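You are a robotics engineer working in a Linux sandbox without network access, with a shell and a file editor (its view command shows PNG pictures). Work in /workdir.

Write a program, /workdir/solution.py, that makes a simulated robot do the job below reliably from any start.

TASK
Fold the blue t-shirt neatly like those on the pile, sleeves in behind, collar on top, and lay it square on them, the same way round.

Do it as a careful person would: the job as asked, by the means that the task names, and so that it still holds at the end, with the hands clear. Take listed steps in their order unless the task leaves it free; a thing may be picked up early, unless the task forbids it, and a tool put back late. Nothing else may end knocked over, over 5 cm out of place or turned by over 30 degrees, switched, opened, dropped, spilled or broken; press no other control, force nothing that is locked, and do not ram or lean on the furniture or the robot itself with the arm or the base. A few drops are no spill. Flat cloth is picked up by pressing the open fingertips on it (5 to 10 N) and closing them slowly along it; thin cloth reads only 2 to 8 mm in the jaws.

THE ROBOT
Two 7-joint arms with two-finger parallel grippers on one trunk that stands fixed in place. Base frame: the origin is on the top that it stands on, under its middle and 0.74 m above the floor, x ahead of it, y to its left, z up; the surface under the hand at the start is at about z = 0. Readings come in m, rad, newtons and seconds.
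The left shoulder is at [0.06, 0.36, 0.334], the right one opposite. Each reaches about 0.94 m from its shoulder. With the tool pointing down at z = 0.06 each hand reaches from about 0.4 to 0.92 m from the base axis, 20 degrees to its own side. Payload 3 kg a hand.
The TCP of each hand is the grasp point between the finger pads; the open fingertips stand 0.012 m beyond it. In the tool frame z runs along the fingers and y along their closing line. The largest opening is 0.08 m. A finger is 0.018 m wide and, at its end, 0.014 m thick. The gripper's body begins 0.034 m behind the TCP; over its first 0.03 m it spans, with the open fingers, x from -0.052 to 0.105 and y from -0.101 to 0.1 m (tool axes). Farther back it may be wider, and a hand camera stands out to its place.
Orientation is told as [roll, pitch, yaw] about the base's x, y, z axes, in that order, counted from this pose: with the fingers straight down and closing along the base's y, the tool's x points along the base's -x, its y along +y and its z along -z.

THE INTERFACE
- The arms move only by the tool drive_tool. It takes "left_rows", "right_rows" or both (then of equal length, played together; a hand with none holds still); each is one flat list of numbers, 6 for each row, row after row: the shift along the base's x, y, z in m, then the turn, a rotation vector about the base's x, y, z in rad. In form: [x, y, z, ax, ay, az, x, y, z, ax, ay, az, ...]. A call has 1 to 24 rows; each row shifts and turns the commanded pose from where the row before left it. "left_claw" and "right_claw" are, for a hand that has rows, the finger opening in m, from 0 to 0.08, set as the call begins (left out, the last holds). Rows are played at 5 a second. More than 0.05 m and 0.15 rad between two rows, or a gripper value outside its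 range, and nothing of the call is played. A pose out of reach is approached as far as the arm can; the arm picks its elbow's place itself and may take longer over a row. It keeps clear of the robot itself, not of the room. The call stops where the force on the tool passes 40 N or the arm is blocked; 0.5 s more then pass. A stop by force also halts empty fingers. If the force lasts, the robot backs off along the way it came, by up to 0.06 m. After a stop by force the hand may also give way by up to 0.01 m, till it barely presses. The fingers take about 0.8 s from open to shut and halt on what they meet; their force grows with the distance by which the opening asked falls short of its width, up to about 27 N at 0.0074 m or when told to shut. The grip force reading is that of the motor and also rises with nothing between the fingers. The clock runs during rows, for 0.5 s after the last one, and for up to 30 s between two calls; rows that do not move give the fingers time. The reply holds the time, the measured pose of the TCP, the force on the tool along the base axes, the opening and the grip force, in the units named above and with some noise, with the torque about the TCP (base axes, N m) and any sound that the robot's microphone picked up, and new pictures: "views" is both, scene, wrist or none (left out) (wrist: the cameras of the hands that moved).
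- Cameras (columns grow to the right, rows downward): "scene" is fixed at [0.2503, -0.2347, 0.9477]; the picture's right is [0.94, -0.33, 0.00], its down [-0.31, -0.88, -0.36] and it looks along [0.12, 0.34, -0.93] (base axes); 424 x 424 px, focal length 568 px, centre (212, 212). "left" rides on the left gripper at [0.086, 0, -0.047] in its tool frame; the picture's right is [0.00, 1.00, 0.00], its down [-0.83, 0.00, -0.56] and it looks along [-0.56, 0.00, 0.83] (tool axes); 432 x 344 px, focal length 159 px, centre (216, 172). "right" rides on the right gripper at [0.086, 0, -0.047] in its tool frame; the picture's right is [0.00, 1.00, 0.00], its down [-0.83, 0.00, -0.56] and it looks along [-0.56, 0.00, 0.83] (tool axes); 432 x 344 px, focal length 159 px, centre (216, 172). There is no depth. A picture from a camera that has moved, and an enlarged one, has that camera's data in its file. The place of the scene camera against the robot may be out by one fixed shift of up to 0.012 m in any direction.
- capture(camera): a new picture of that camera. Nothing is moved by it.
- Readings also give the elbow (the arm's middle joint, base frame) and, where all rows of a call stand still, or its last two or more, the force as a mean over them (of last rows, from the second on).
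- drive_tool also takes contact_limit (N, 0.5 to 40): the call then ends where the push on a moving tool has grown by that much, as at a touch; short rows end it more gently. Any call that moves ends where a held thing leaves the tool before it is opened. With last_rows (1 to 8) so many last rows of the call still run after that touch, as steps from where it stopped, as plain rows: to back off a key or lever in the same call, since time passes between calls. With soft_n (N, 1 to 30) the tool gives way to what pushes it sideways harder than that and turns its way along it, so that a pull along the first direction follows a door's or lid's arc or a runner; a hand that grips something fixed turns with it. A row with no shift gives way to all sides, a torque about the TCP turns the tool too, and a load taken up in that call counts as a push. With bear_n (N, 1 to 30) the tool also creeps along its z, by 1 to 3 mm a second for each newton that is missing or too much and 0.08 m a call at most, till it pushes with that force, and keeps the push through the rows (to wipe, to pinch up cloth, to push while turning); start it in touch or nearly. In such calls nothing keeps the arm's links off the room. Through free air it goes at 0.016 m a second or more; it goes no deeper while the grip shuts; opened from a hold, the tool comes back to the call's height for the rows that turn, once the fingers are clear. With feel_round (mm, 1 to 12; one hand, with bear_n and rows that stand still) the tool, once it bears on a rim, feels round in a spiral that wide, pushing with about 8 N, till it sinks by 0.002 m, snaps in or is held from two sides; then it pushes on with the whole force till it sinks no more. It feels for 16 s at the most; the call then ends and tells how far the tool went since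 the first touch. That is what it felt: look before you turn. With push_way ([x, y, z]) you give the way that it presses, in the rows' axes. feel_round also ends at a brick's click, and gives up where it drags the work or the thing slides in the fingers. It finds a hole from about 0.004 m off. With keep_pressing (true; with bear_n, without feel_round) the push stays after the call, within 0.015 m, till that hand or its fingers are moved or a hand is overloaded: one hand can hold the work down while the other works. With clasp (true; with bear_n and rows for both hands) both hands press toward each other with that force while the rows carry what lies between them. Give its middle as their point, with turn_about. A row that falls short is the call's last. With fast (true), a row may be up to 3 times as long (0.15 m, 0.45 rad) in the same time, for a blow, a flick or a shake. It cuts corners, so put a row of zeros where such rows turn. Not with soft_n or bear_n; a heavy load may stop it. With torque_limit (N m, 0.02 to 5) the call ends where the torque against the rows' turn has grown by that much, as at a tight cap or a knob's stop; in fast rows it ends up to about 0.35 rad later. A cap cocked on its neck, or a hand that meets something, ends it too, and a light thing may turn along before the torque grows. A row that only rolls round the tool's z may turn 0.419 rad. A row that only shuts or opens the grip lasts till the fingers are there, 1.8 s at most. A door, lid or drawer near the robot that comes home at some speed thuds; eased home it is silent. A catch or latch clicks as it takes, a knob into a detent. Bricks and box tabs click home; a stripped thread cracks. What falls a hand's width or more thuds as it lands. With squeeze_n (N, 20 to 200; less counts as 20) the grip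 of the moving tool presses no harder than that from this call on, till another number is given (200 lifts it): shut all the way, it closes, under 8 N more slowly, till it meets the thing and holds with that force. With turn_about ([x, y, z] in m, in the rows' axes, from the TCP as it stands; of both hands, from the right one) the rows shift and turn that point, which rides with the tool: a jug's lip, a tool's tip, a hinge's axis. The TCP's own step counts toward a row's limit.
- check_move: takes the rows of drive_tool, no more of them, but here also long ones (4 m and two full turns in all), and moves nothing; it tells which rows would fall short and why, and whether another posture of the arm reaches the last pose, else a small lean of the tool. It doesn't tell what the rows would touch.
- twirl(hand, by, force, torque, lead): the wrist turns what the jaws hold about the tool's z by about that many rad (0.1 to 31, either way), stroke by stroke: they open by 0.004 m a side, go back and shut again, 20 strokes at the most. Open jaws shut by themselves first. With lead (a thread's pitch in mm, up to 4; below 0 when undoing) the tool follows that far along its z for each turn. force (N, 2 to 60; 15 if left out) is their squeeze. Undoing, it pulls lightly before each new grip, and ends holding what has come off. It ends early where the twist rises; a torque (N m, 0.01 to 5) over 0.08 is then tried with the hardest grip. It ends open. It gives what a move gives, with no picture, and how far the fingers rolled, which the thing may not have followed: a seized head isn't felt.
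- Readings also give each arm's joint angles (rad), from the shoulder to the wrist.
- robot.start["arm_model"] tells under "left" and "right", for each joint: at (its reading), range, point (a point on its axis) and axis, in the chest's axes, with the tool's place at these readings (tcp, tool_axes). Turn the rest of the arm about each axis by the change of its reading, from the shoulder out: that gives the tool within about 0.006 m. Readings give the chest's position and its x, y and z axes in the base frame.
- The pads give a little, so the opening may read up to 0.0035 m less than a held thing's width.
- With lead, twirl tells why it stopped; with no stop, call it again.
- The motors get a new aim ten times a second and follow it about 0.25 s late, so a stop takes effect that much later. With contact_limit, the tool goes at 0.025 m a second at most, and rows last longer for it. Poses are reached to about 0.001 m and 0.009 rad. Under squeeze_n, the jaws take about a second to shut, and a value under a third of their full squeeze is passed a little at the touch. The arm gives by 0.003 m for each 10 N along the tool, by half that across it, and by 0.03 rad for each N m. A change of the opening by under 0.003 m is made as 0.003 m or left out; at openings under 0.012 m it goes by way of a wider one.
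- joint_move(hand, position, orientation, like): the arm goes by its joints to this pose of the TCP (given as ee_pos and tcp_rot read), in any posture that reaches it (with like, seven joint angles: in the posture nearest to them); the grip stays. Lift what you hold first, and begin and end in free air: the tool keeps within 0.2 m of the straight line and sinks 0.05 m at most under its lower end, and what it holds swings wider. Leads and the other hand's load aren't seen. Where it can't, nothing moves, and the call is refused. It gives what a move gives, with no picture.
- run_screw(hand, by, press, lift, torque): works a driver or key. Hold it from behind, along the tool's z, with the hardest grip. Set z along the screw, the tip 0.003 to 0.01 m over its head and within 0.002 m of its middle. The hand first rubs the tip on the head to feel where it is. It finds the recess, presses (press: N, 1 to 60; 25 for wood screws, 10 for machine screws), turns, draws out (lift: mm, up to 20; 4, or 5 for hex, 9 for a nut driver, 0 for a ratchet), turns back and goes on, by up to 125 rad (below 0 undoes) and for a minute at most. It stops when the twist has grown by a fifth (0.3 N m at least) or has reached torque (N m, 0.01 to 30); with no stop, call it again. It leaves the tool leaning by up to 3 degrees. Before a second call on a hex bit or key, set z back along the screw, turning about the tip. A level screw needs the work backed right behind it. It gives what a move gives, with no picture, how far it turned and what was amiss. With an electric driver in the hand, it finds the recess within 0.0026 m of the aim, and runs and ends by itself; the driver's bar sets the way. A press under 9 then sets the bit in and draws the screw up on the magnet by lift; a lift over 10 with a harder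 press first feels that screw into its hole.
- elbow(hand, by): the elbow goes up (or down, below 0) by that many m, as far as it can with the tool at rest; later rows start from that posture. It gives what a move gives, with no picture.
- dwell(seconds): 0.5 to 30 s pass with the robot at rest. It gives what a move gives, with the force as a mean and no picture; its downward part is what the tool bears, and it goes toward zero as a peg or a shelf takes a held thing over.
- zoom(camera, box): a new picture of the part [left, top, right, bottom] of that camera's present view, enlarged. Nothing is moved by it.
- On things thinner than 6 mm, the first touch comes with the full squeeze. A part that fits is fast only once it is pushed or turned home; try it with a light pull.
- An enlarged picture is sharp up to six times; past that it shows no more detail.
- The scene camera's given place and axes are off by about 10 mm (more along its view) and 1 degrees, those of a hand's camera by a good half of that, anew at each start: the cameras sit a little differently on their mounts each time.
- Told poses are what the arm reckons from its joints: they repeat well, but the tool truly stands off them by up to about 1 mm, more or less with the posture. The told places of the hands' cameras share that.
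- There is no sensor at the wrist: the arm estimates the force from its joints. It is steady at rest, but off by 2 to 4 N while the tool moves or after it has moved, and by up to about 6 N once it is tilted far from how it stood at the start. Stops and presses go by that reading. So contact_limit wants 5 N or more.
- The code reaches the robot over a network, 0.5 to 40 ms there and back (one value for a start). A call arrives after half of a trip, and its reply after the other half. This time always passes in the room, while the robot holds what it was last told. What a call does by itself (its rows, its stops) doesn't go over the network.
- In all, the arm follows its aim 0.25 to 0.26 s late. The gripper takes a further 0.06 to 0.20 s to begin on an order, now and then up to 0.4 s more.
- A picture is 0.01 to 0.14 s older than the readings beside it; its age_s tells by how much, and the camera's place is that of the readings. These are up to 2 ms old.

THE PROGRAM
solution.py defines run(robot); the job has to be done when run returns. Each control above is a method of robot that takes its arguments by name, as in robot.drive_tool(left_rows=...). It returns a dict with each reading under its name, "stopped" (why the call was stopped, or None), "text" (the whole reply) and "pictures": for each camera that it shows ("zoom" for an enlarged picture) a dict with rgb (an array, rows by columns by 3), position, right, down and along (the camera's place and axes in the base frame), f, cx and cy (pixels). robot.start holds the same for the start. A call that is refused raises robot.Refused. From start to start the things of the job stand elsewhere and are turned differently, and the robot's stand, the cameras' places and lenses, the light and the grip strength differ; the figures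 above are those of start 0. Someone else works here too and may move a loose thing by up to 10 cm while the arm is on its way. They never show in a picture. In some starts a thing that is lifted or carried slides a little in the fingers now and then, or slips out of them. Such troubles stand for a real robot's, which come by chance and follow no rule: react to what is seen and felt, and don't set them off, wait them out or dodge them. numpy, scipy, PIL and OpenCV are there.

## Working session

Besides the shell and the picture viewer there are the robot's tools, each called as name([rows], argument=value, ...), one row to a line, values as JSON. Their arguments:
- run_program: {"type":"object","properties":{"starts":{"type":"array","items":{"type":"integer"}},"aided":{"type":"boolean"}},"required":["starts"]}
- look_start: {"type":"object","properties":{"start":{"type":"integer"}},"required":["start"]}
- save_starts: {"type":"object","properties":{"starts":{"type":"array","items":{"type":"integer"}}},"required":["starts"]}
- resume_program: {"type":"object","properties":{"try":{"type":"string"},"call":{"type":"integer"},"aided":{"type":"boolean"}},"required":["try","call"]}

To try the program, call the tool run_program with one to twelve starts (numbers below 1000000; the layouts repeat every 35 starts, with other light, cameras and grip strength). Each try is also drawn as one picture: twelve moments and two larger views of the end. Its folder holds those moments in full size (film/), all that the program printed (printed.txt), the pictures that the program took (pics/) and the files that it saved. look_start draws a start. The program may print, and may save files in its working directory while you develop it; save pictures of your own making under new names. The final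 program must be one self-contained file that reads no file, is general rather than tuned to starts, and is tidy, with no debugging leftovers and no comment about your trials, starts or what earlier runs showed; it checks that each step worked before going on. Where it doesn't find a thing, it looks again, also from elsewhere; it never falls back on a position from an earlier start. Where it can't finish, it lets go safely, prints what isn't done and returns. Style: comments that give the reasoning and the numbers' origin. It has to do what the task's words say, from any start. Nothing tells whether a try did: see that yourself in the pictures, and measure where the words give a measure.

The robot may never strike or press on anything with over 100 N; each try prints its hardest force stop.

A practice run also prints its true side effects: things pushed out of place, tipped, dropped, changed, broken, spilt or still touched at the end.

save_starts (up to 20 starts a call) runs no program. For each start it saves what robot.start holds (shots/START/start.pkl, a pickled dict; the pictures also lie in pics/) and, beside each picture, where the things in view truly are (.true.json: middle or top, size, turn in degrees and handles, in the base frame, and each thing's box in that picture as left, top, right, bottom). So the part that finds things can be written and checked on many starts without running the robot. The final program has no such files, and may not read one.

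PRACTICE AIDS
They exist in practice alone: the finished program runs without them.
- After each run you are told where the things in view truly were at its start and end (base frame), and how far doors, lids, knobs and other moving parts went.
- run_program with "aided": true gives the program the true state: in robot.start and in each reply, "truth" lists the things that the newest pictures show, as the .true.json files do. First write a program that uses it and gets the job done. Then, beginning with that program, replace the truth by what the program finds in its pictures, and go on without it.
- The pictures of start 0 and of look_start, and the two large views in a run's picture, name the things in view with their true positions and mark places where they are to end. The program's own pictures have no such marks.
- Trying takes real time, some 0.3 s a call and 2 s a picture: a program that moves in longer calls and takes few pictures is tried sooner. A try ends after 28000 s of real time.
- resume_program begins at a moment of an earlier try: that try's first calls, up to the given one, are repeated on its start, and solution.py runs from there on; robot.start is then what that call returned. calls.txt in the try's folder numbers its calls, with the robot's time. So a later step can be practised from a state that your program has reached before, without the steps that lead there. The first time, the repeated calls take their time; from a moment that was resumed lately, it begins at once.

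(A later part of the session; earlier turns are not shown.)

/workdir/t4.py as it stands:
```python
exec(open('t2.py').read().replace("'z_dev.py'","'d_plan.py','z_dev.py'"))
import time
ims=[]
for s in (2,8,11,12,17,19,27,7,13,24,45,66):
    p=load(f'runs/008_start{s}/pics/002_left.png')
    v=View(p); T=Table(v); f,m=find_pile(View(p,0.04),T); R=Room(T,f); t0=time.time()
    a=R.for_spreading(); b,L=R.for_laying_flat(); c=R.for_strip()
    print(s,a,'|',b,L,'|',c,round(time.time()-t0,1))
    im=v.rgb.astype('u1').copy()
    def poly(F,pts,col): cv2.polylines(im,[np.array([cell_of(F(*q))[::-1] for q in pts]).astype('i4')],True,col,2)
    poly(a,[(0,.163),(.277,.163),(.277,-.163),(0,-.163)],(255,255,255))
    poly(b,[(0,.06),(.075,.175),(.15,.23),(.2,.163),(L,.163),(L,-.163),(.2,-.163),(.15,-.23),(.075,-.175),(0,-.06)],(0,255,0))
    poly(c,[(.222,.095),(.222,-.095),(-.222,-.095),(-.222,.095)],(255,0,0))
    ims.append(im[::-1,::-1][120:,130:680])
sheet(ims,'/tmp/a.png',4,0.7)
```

run_program(starts=[75,100,115,85,103,39,63,89,77,72,83,97])

```text
start 75: the program ran to its end; ended at 96 s after 74 calls; force stops 0; side effects: none; picture: runs/012_start75/film.png
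truly, at the start (base frame, m): blue t-shirt middle [0.341, 0.055, 0.035], its own corners (two of the hem, then the upper outer ends) [[0.411, 0.028, 0.002], [0.346, 0.048, 0.001], [0.323, 0.161, 0.001], [0.368, -0.042, 0.001]], the middle of its top edge [0.265, 0.107, 0.002], 21% lying open; folded blue t-shirt middle [0.473, 0.316, 0.037], turned 91.0 degrees; folded blue t-shirt middle [0.462, 0.324, 0.016], turned 88.0 degrees; t-shirt board middle [0.466, 0.319, 0.003], turned 90.0 degrees
truly, at the end (base frame, m): blue t-shirt middle [0.497, 0.321, 0.062], its own corners (two of the hem, then the upper outer ends) [[0.406, 0.273, 0.055], [0.408, 0.341, 0.057], [0.448, 0.313, 0.06], [0.453, 0.342, 0.065]], the middle of its top edge [0.392, 0.334, 0.054], 27% lying open; folded blue t-shirt middle [0.473, 0.316, 0.037], turned 91.0 degrees; folded blue t-shirt middle [0.462, 0.324, 0.016], turned 88.0 degrees; t-shirt board middle [0.466, 0.319, 0.003], turned 90.0 degrees

start 100: the program ran to its end; ended at 106 s after 74 calls; force stops 0; side effects: none; picture: runs/012_start100/film.png
truly, at the start (base frame, m): blue t-shirt middle [0.417, -0.017, 0.035], its own corners (two of the hem, then the upper outer ends) [[0.492, -0.009, 0.002], [0.425, -0.021, 0.001], [0.352, 0.068, 0.001], [0.486, -0.091, 0.001]], the middle of its top edge [0.326, -0.006, 0.002], 21% lying open; folded blue t-shirt middle [0.443, 0.275, 0.037], turned 87.0 degrees; folded blue t-shirt middle [0.433, 0.286, 0.016], turned 84.0 degrees; t-shirt board middle [0.437, 0.278, 0.003], turned 85.0 degrees
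truly, at the end (base frame, m): blue t-shirt middle [0.47, 0.279, 0.06], its own corners (two of the hem, then the upper outer ends) [[0.374, 0.225, 0.056], [0.377, 0.327, 0.054], [0.428, 0.244, 0.064], [0.413, 0.321, 0.068]], the middle of its top edge [0.364, 0.296, 0.049], 28% lying open; folded blue t-shirt middle [0.443, 0.275, 0.037], turned 87.0 degrees; folded blue t-shirt middle [0.433, 0.286, 0.016], turned 84.0 degrees; t-shirt board middle [0.437, 0.278, 0.003], turned 85.0 degrees

start 115: the program ran to its end; ended at 102 s after 74 calls; force stops 0; side effects: none; picture: runs/012_start115/film.png
truly, at the start (base frame, m): blue t-shirt middle [0.404, 0.07, 0.035], its own corners (two of the hem, then the upper outer ends) [[0.478, 0.061, 0.002], [0.41, 0.064, 0.001], [0.36, 0.168, 0.001], [0.453, -0.018, 0.001]], the middle of its top edge [0.317, 0.101, 0.002], 21% lying open; folded blue t-shirt middle [0.426, 0.331, 0.037], turned 101.0 degrees; folded blue t-shirt middle [0.412, 0.331, 0.016], turned 99.0 degrees; t-shirt board middle [0.419, 0.333, 0.003], turned 100.0 degrees
truly, at the end (base frame, m): blue t-shirt middle [0.455, 0.345, 0.065], its own corners (two of the hem, then the upper outer ends) [[0.374, 0.326, 0.049], [0.371, 0.33, 0.051], [0.41, 0.329, 0.075], [0.412, 0.353, 0.084]], the middle of its top edge [0.336, 0.332, 0.051], 27% lying open; folded blue t-shirt middle [0.426, 0.331, 0.037], turned 101.0 degrees; folded blue t-shirt middle [0.412, 0.331, 0.016], turned 99.0 degrees; t-shirt board middle [0.419, 0.333, 0.003], turned 100.0 degrees

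start 85: the program ran to its end; ended at 106 s after 74 calls; force stops 0; side effects: none; picture: runs/012_start85/film.png
truly, at the start (base frame, m): blue t-shirt middle [0.401, 0.062, 0.035], its own corners (two of the hem, then the upper outer ends) [[0.469, 0.03, 0.002], [0.405, 0.054, 0.001], [0.39, 0.168, 0.001], [0.421, -0.037, 0.001]], the middle of its top edge [0.328, 0.118, 0.002], 21% lying open; folded blue t-shirt middle [0.442, 0.394, 0.037], turned 107.0 degrees; folded blue t-shirt middle [0.429, 0.394, 0.016], turned 105.0 degrees; t-shirt board middle [0.434, 0.395, 0.003], turned 106.0 degrees
truly, at the end (base frame, m): blue t-shirt middle [0.46, 0.411, 0.061], its own corners (two of the hem, then the upper outer ends) [[0.409, 0.341, 0.063], [0.356, 0.466, 0.044], [0.369, 0.388, 0.05], [0.404, 0.417, 0.064]], the middle of its top edge [0.363, 0.378, 0.051], 28% lying open; folded blue t-shirt middle [0.442, 0.394, 0.037], turned 107.0 degrees; folded blue t-shirt middle [0.429, 0.394, 0.016], turned 105.0 degrees; t-shirt board middle [0.435, 0.395, 0.003], turned 106.0 degrees

start 103: the program ran to its end; ended at 104 s after 74 calls; force stops 0; side effects: none; picture: runs/012_start103/film.png
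truly, at the start (base frame, m): blue t-shirt middle [0.413, 0.045, 0.035], its own corners (two of the hem, then the upper outer ends) [[0.488, 0.039, 0.002], [0.419, 0.039, 0.001], [0.364, 0.14, 0.001], [0.467, -0.041, 0.001]], the middle of its top edge [0.325, 0.071, 0.002], 21% lying open; folded blue t-shirt middle [0.426, 0.365, 0.037], turned 59.0 degrees; t-shirt board middle [0.422, 0.372, 0.003], turned 58.0 degrees
truly, at the end (base frame, m): blue t-shirt middle [0.445, 0.359, 0.062], its own corners (two of the hem, then the upper outer ends) [[0.361, 0.349, 0.065], [0.376, 0.427, 0.061], [0.4, 0.36, 0.066], [0.427, 0.43, 0.065]], the middle of its top edge [0.363, 0.437, 0.054], 27% lying open; folded blue t-shirt middle [0.426, 0.365, 0.037], turned 59.0 degrees; folded blue t-shirt middle [0.423, 0.373, 0.016], turned 56.0 degrees; t-shirt board middle [0.422, 0.372, 0.003], turned 58.0 degrees

start 39: the program ran to its end; ended at 105 s after 79 calls; force stops 0; side effects: none; picture: runs/012_start39/film.png
truly, at the start (base frame, m): blue t-shirt middle [0.381, 0.13, 0.035], its own corners (two of the hem, then the upper outer ends) [[0.455, 0.147, 0.002], [0.39, 0.127, 0.001], [0.307, 0.207, 0.001], [0.458, 0.064, 0.001]], the middle of its top edge [0.289, 0.13, 0.002], 21% lying open; folded blue t-shirt middle [0.438, 0.498, 0.037], turned 87.0 degrees; folded blue t-shirt middle [0.429, 0.51, 0.016], turned 84.0 degrees; t-shirt board middle [0.432, 0.502, 0.003], turned 85.0 degrees
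truly, at the end (base frame, m): blue t-shirt middle [0.443, 0.515, 0.062], its own corners (two of the hem, then the upper outer ends) [[0.384, 0.421, 0.057], [0.384, 0.598, 0.028], [0.341, 0.547, 0.052], [0.395, 0.526, 0.064]], the middle of its top edge [0.343, 0.502, 0.049], 30% lying open; folded blue t-shirt middle [0.438, 0.498, 0.037], turned 87.0 degrees; folded blue t-shirt middle [0.429, 0.51, 0.016], turned 84.0 degrees; t-shirt board middle [0.432, 0.502, 0.003], turned 85.0 degrees

start 63: the program ran to its end; ended at 118 s after 74 calls; force stops 0; side effects: none; picture: runs/012_start63/film.png
truly, at the start (base frame, m): blue t-shirt middle [0.344, 0.121, 0.035], its own corners (two of the hem, then the upper outer ends) [[0.419, 0.126, 0.002], [0.351, 0.116, 0.001], [0.282, 0.208, 0.001], [0.41, 0.044, 0.001]], the middle of its top edge [0.253, 0.135, 0.002], 21% lying open; folded blue t-shirt middle [0.376, 0.408, 0.037], turned 65.0 degrees; folded blue t-shirt middle [0.371, 0.415, 0.016], turned 62.0 degrees; t-shirt board middle [0.371, 0.414, 0.003], turned 64.0 degrees
truly, at the end (base frame, m): blue t-shirt middle [0.388, 0.408, 0.06], its own corners (two of the hem, then the upper outer ends) [[0.26, 0.333, 0.036], [0.374, 0.517, 0.033], [0.313, 0.48, 0.051], [0.291, 0.386, 0.051]], the middle of its top edge [0.312, 0.473, 0.063], 31% lying open; folded blue t-shirt middle [0.376, 0.408, 0.037], turned 65.0 degrees; folded blue t-shirt middle [0.371, 0.415, 0.016], turned 62.0 degrees; t-shirt board middle [0.371, 0.414, 0.003], turned 64.0 degrees
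solution.py:731: RuntimeWarning: Mean of empty slice.
  log("strip", strip, size, "print", strip.local(GRID[mask & self.view.arcs]).mean(0), "slope", round(slope, 3), "edges", *edges[::4])
  ret = um.true_divide(

start 89: the program ran to its end; ended at 107 s after 74 calls; force stops 0; side effects: none; picture: runs/012_start89/film.png
truly, at the start (base frame, m): blue t-shirt middle [0.333, 0.074, 0.035], its own corners (two of the hem, then the upper outer ends) [[0.401, 0.042, 0.002], [0.337, 0.066, 0.001], [0.321, 0.18, 0.001], [0.354, -0.025, 0.001]], the middle of its top edge [0.26, 0.13, 0.002], 21% lying open; folded blue t-shirt middle [0.583, 0.197, 0.037], turned 57.0 degrees; folded blue t-shirt middle [0.572, 0.206, 0.016], turned 54.0 degrees; t-shirt board middle [0.579, 0.204, 0.003], turned 56.0 degrees
truly, at the end (base frame, m): blue t-shirt middle [0.594, 0.198, 0.062], its own corners (two of the hem, then the upper outer ends) [[0.504, 0.124, 0.01], [0.548, 0.291, 0.053], [0.541, 0.194, 0.066], [0.559, 0.259, 0.066]], the middle of its top edge [0.534, 0.288, 0.051], 29% lying open; folded blue t-shirt middle [0.583, 0.197, 0.037], turned 57.0 degrees; folded blue t-shirt middle [0.572, 0.206, 0.016], turned 54.0 degrees; t-shirt board middle [0.579, 0.204, 0.003], turned 56.0 degrees
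solution.py:731: RuntimeWarning: Mean of empty slice.
  log("strip", strip, size, "print", strip.local(GRID[mask & self.view.arcs]).mean(0), "slope", round(slope, 3), "edges", *edges[::4])
  ret = um.true_divide(

start 77: the program ran to its end; ended at 41 s after 30 calls; force stops 0; side effects: none; picture: runs/012_start77/film.png
truly, at the start (base frame, m): blue t-shirt middle [0.391, -0.215, 0.035], its own corners (two of the hem, then the upper outer ends) [[0.466, -0.216, 0.002], [0.398, -0.22, 0.001], [0.337, -0.123, 0.001], [0.45, -0.297, 0.001]], the middle of its top edge [0.301, -0.193, 0.002], 21% lying open; folded blue t-shirt middle [0.387, 0.145, 0.037], turned 102.0 degrees
truly, at the end (base frame, m): blue t-shirt middle [0.473, -0.243, 0.011], its own corners (two of the hem, then the upper outer ends) [[0.448, -0.49, 0.009], [0.281, -0.314, 0.002], [0.373, -0.09, 0.001], [0.535, -0.324, 0.012]], the middle of its top edge [0.528, -0.09, 0.007], 63% lying open
TROUBLE stopped in row 3 (left hand): the arm was blocked (arm near the other arm); the commanded pose is now the measured one

start 72: the program ran to its end; ended at 107 s after 74 calls; force stops 0; side effects: none; picture: runs/012_start72/film.png
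truly, at the start (base frame, m): blue t-shirt middle [0.253, 0.055, 0.035], its own corners (two of the hem, then the upper outer ends) [[0.287, -0.012, 0.002], [0.251, 0.047, 0.001], [0.309, 0.146, 0.001], [0.208, -0.035, 0.001]], the middle of its top edge [0.23, 0.145, 0.002], 21% lying open; folded blue t-shirt middle [0.549, 0.193, 0.037], turned 42.0 degrees; folded blue t-shirt middle [0.549, 0.208, 0.016], turned 40.0 degrees; t-shirt board middle [0.547, 0.2, 0.003], turned 41.0 degrees
truly, at the end (base frame, m): blue t-shirt middle [0.558, 0.183, 0.064], its own corners (two of the hem, then the upper outer ends) [[0.442, 0.139, 0.07], [0.561, 0.287, 0.051], [0.509, 0.199, 0.058], [0.535, 0.246, 0.074]], the middle of its top edge [0.519, 0.288, 0.056], 28% lying open; folded blue t-shirt middle [0.549, 0.193, 0.037], turned 42.0 degrees; folded blue t-shirt middle [0.549, 0.208, 0.016], turned 40.0 degrees; t-shirt board middle [0.547, 0.2, 0.003], turned 41.0 degrees
solution.py:731: RuntimeWarning: Mean of empty slice.
  log("strip", strip, size, "print", strip.local(GRID[mask & self.view.arcs]).mean(0), "slope", round(slope, 3), "edges", *edges[::4])
  ret = um.true_divide(

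start 83: the program ran to its end; ended at 65 s after 44 calls; force stops 0; side effects: none; picture: runs/012_start83/film.png
truly, at the start (base frame, m): blue t-shirt middle [0.22, -0.005, 0.035], its own corners (two of the hem, then the upper outer ends) [[0.295, 0.002, 0.002], [0.227, -0.009, 0.001], [0.156, 0.081, 0.001], [0.288, -0.08, 0.001]], the middle of its top edge [0.129, 0.007, 0.002], 21% lying open; folded blue t-shirt middle [0.315, 0.309, 0.037], turned 107.0 degrees; folded blue t-shirt middle [0.302, 0.309, 0.016], turned 104.0 degrees; t-shirt board middle [0.308, 0.31, 0.003], turned 105.0 degrees
truly, at the end (base frame, m): blue t-shirt middle [0.282, -0.053, 0.007], its own corners (two of the hem, then the upper outer ends) [[0.453, -0.242, 0.025], [0.46, 0.065, 0.017], [0.28, 0.099, 0.001], [0.18, -0.228, 0.001]], the middle of its top edge [0.087, -0.01, 0.002], 77% lying open
TROUBLE a hand fell short by 0.356 m

start 97: the program ran to its end; ended at 113 s after 76 calls; force stops 0; side effects: none; picture: runs/012_start97/film.png
truly, at the start (base frame, m): blue t-shirt middle [0.258, 0.054, 0.035], its own corners (two of the hem, then the upper outer ends) [[0.288, -0.016, 0.002], [0.256, 0.046, 0.001], [0.32, 0.141, 0.001], [0.207, -0.034, 0.001]], the middle of its top edge [0.241, 0.144, 0.002], 21% lying open; folded blue t-shirt middle [0.54, 0.186, 0.037], turned 49.0 degrees; folded blue t-shirt middle [0.534, 0.199, 0.016], turned 46.0 degrees; t-shirt board middle [0.537, 0.193, 0.003], turned 47.0 degrees
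truly, at the end (base frame, m): blue t-shirt middle [0.564, 0.178, 0.066], its own corners (two of the hem, then the upper outer ends) [[0.472, 0.106, 0.062], [0.582, 0.289, 0.045], [0.513, 0.18, 0.064], [0.553, 0.237, 0.071]], the middle of its top edge [0.489, 0.25, 0.056], 26% lying open; folded blue t-shirt middle [0.54, 0.186, 0.037], turned 49.0 degrees; folded blue t-shirt middle [0.534, 0.199, 0.016], turned 46.0 degrees; t-shirt board middle [0.537, 0.193, 0.003], turned 47.0 degrees
solution.py:731: RuntimeWarning: Mean of empty slice.
  log("strip", strip, size, "print", strip.local(GRID[mask & self.view.arcs]).mean(0), "slope", round(slope, 3), "edges", *edges[::4])
  ret = um.true_divide(
```

```bash
cd /workdir; python3 v.py 012 end all 380 4
```

```text
(no output)
```

View /tmp/a.png

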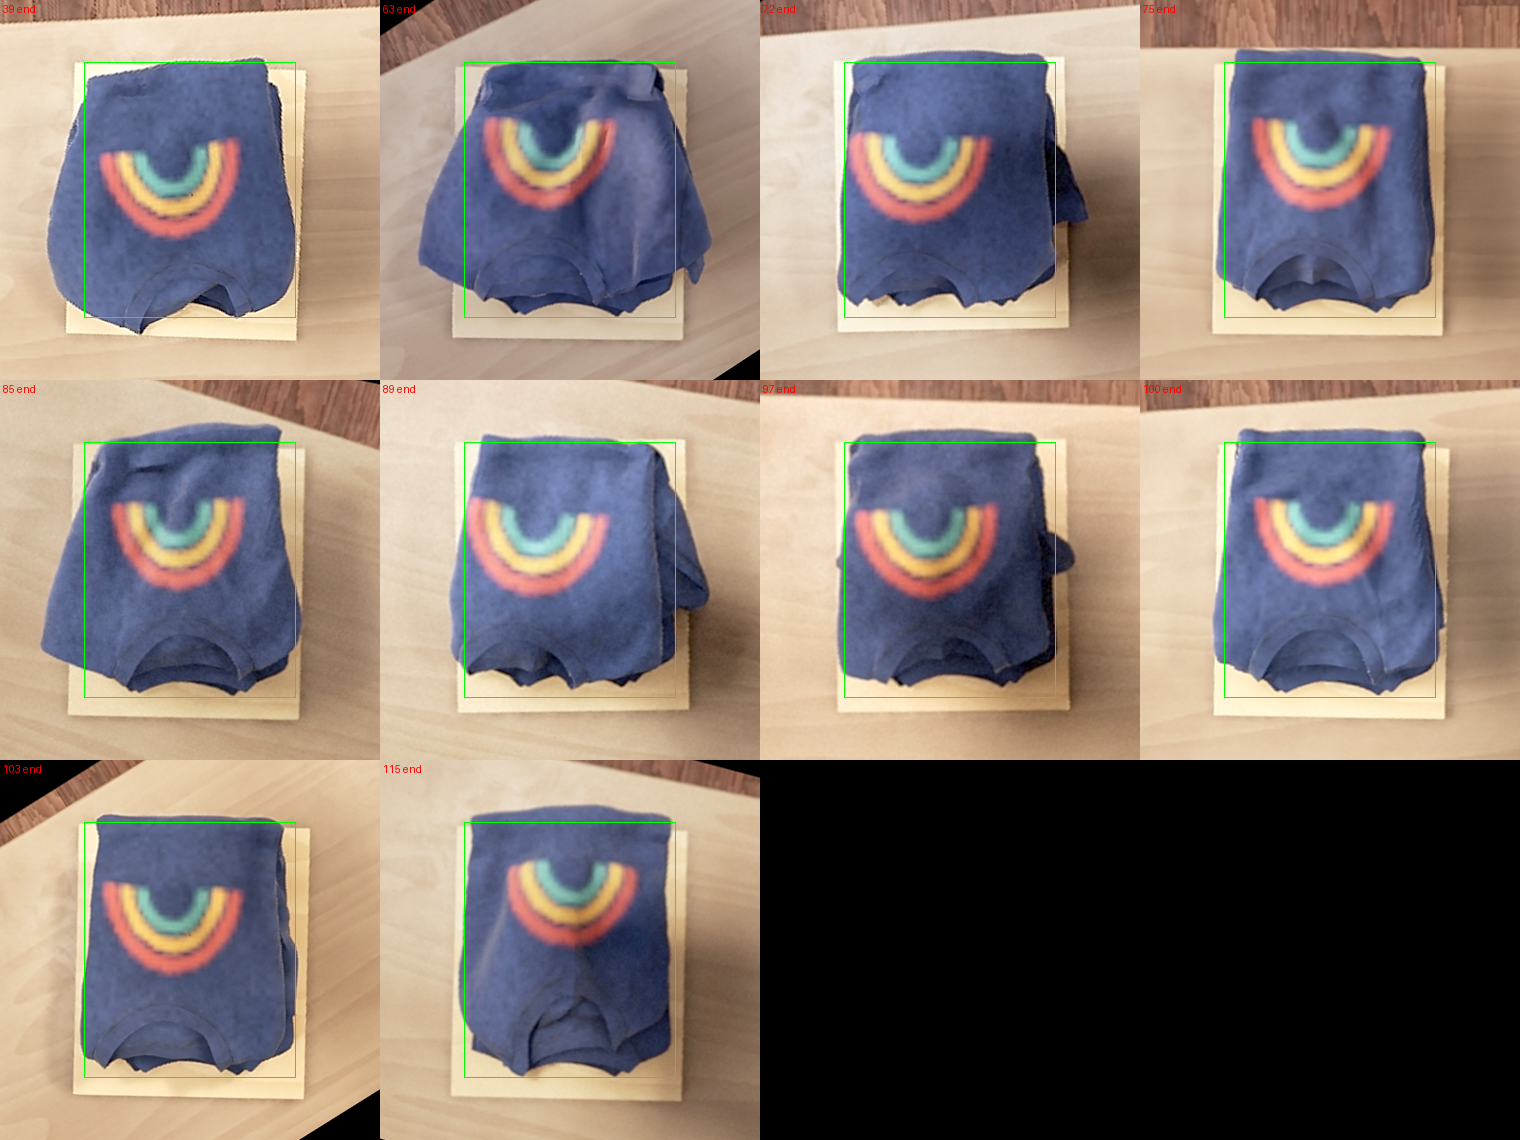

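```bash
cd /workdir; python3 v.py 012 flat all 380 4; cp /tmp/a.png /tmp/b.png; python3 v.py 012 strip all 380 4; grep "^hem\|^strip\|^last\|TEXT" runs/012_start*/log.txt | sed 's/runs.012_start//; s/.log.txt//' | cut -c1-230
```

```text
100:hem (0.335, -0.292) at 7 deg 0.30636579443534495 flat (0.150, -0.020) at -10 deg 0.435
100:hem (0.568, -0.185) at -9 deg chest (0.280, -0.050) at -8 deg hem in chest [ 0.305 -0.092] top -0.104 span 0.366 strip (0.370, -0.110) at 50 deg
100:strip (0.381, -0.118) at 50 deg [0.444 0.173] print [-0.098  0.001] slope -0.0 edges [-0.082  0.084] [-0.082  0.084] [-0.084  0.084] [-0.084  0.085] [-0.086  0.085]
100:last (np.float64(0.104), np.float64(0.078), 0.0)
103:hem (0.325, -0.013) at 11 deg 0.30751910509755326 flat (0.150, -0.010) at -5 deg 0.435
103:hem (0.582, -0.113) at -3 deg chest (0.271, -0.035) at -2 deg hem in chest [ 0.312 -0.069] top -0.099 span 0.369 strip (0.370, -0.080) at 55 deg
103:strip (0.382, -0.087) at 56 deg [0.445 0.172] print [-0.096  0.01 ] slope 0.013 edges [-0.085  0.083] [-0.077  0.083] [-0.077  0.084] [-0.08   0.082] [-0.085  0.084]
103:last (np.float64(0.104), np.float64(0.078), 0.3)
115:hem (0.335, -0.069) at 1 deg 0.30205959676858474 flat (0.150, -0.010) at -5 deg 0.435
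115:hem (0.580, -0.121) at -6 deg chest (0.272, -0.034) at -1 deg hem in chest [ 0.31 -0.08] top -0.095 span 0.362 strip (0.370, -0.080) at 55 deg
115:strip (0.368, -0.090) at 52 deg [0.448 0.192] print [-0.089  0.   ] slope 0.037 edges [-0.095  0.084] [-0.085  0.093] [-0.082  0.095] [-0.082  0.089] [-0.087  0.078]
115:last (np.float64(0.104), np.float64(0.078), 0.0)
39:hem (0.304, 0.003) at 7 deg 0.3086033052318138 flat (0.150, -0.010) at -5 deg 0.435
39:hem (0.546, -0.139) at -3 deg chest (0.273, -0.028) at -3 deg hem in chest [ 0.279 -0.096] top -0.1 span 0.335 strip (0.370, -0.080) at 55 deg
39:strip (0.388, -0.088) at 56 deg [0.437 0.173] print [-0.095  0.012] slope -0.009 edges [-0.083  0.085] [-0.084  0.084] [-0.083  0.085] [-0.085  0.079] [-0.084  0.08 ]
39:last (np.float64(0.06799999999999999), np.float64(0.138), 0.0)
39:   TEXT ['right hand out of reach, approached as far as the arm can: row 1 (row 1: the arm is stretched; short by 0.013 m and 0.017 rad)']
63:hem (0.301, 0.002) at 4 deg 0.30878471464760043 flat (0.170, -0.020) at -10 deg 0.37
63:hem (0.511, -0.165) at -9 deg chest (0.236, -0.033) at -9 deg hem in chest [ 0.291 -0.087] top -0.097 span 0.345 strip (0.350, -0.050) at 65 deg
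63:strip (0.369, -0.051) at 66 deg [0.446 0.175] print [nan nan] slope -0.02 edges [-0.075  0.084] [-0.071  0.086] [-0.075  0.084] [-0.082  0.084] [-0.086  0.084]
63:last (np.float64(0.104), np.float64(0.078), 0.0)
72:hem (0.221, -0.006) at 16 deg 0.303295235702772 flat (0.130, 0.020) at 15 deg 0.33
72:hem (0.453, 0.026) at 12 deg chest (0.197, 0.030) at 17 deg hem in chest [ 0.244 -0.08 ] top -0.096 span 0.297 strip (0.290, -0.070) at 60 deg
72:strip (0.306, -0.075) at 55 deg [0.445 0.203] print [nan nan] slope 0.162 edges [-0.1    0.068] [-0.091  0.081] [-0.076  0.097] [-0.066  0.099] [-0.1    0.096]
72:last (np.float64(0.104), np.float64(0.078), 0.0)
75:hem (0.335, -0.050) at -4 deg 0.30878471464760043 flat (0.150, -0.010) at -5 deg 0.435
75:hem (0.584, -0.101) at -4 deg chest (0.272, -0.026) at -2 deg hem in chest [ 0.313 -0.066] top -0.101 span 0.372 strip (0.370, -0.090) at 55 deg
75:strip (0.381, -0.095) at 56 deg [0.441 0.176] print [-0.1    0.006] slope 0.002 edges [-0.087  0.085] [-0.079  0.084] [-0.082  0.087] [-0.087  0.086] [-0.086  0.084]
75:last (np.float64(0.104), np.float64(0.078), 0.0)
77:   TEXT ['left hand out of reach, approached as far as the arm can: row 5 (row 5: the arm would meet the other arm; short by 0.018 m and 0.122 rad)']
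77:   TEXT ["left hand out of reach, approached as far as the arm can: row 1 (row 1: the arm can't take that pose from this posture; short by 0.0 m and 0.07 rad)"]
77:hem (0.280, -0.298) at -3 deg 0.0721110255092798 flat (0.250, -0.210) at 20 deg 0.33
77:   TEXT ['left hand out of reach, approached as far as the arm can: row 3 (row 3: the arm would meet the other arm; short by 0.045 m and 0.035 rad)', 'right hand out of reach, approached as far as the arm can: row 3 (row 3: the
83:hem (0.248, -0.049) at 12 deg 0.30870698080866266 flat (0.130, -0.020) at -10 deg 0.37
83:hem (0.459, -0.171) at 1 deg chest (0.201, -0.032) at -10 deg hem in chest [ 0.279 -0.09 ] top -0.101 span 0.337 strip (0.310, -0.070) at 60 deg
83:   TEXT ['right hand out of reach, approached as far as the arm can: row 5 (row 5: the arm would meet the other arm; short by 0.059 m and 0.175 rad)']
83:   TEXT ['right hand out of reach, approached as far as the arm can: row 1 (row 1: the arm would meet the other arm; short by 0.001 m and 0.122 rad)']
83:   TEXT ['right hand out of reach, approached as far as the arm can: row 1 (row 1: the arm would meet the other arm; short by 0.001 m and 0.244 rad)']
85:hem (0.307, 0.001) at 10 deg 0.30216551755618976 flat (0.150, -0.010) at -5 deg 0.435
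85:hem (0.554, -0.129) at -12 deg chest (0.269, -0.031) at -4 deg hem in chest [ 0.292 -0.076] top -0.094 span 0.344 strip (0.370, -0.080) at 55 deg
85:strip (0.381, -0.079) at 56 deg [0.439 0.176] print [-0.098  0.009] slope 0.002 edges [-0.087  0.086] [-0.078  0.084] [-0.081  0.086] [-0.082  0.083] [-0.085  0.076]
85:last (np.float64(0.098), np.float64(0.088), 0.0)
89:hem (0.261, 0.000) at 31 deg 0.29875073221667586 flat (0.140, 0.010) at 15 deg 0.37
89:hem (0.523, 0.027) at 7 deg chest (0.241, 0.014) at 18 deg hem in chest [ 0.272 -0.076] top -0.066 span 0.296 strip (0.350, -0.100) at 50 deg
89:strip (0.373, -0.096) at 50 deg [0.416 0.168] print [nan nan] slope 0.028 edges [-0.082  0.08 ] [-0.073  0.081] [-0.07   0.083] [-0.074  0.081] [-0.075  0.069]
89:last (np.float64(0.104), np.float64(0.078), 0.3)
97:hem (0.217, 0.005) at 28 deg 0.30506392772663243 flat (0.130, 0.010) at 15 deg 0.33
97:hem (0.482, 0.035) at 8 deg chest (0.210, 0.027) at 21 deg hem in chest [ 0.257 -0.088] top -0.099 span 0.314 strip (0.300, -0.080) at 55 deg
97:   TEXT ["right hand out of reach, approached as far as the arm can: row 17 (row 17: the arm would meet the robot's body; short by 0.015 m and 0.105 rad)"]
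97:   TEXT ["right hand out of reach, approached as far as the arm can: row 1 (row 1: the arm would meet the robot's body; short by 0.015 m and 0.087 rad)"]
97:strip (0.312, -0.093) at 54 deg [0.422 0.171] print [nan nan] slope 0.016 edges [-0.083  0.076] [-0.078  0.082] [-0.077  0.084] [-0.076  0.077] [-0.082  0.084]
97:last (np.float64(0.104), np.float64(0.078), 0.0)
```

View /tmp/b.png

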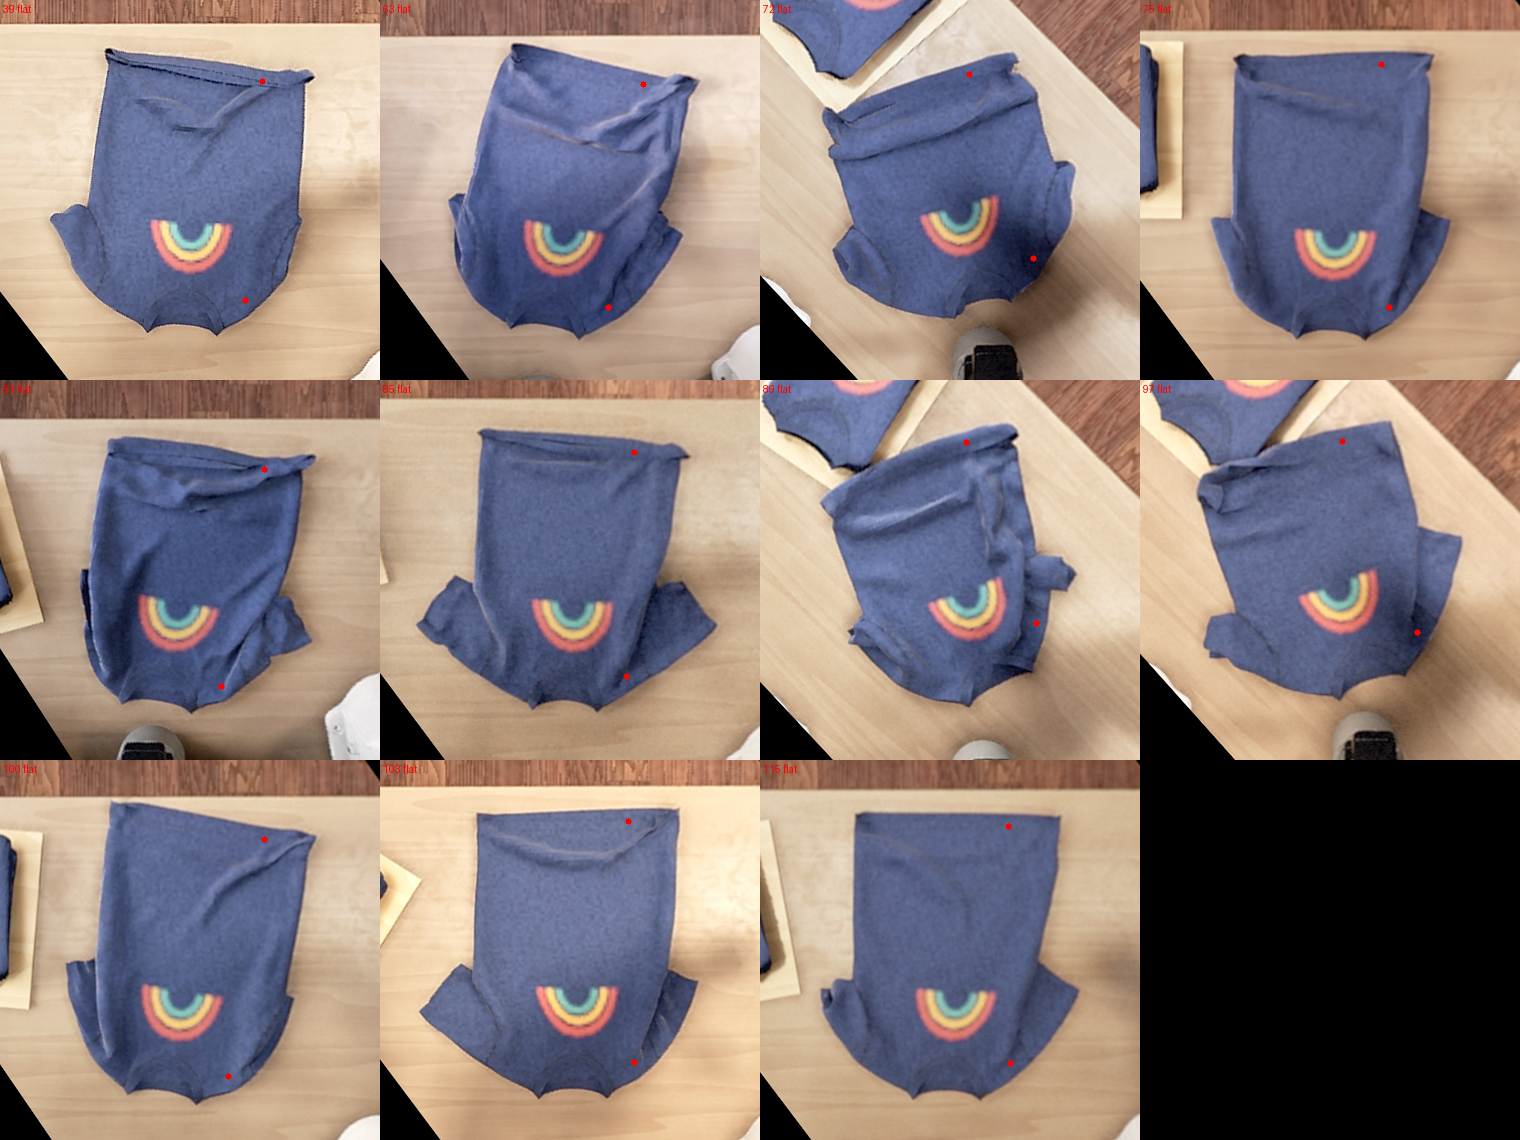

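View /tmp/a.png

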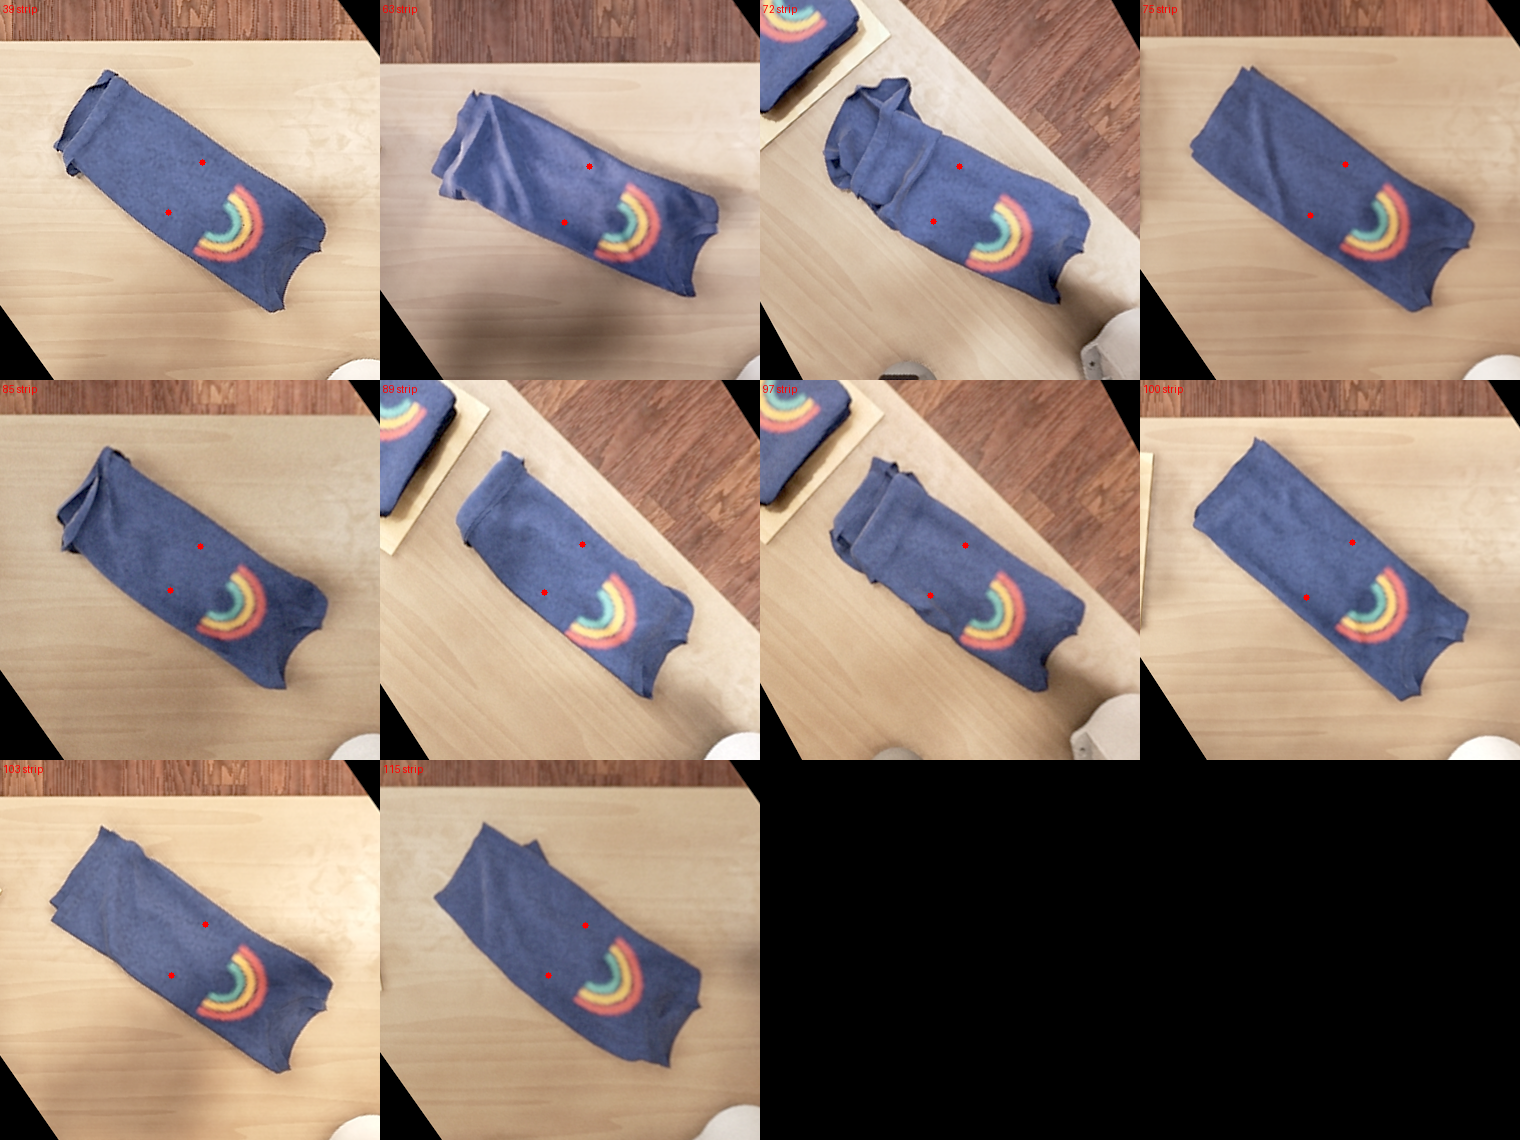

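```bash
cd /workdir; python3 v.py 012 4hangl,4hangr,4laidl,4laidr,side 75,100,39,85,63 310 5
```

```text
(no output)
```

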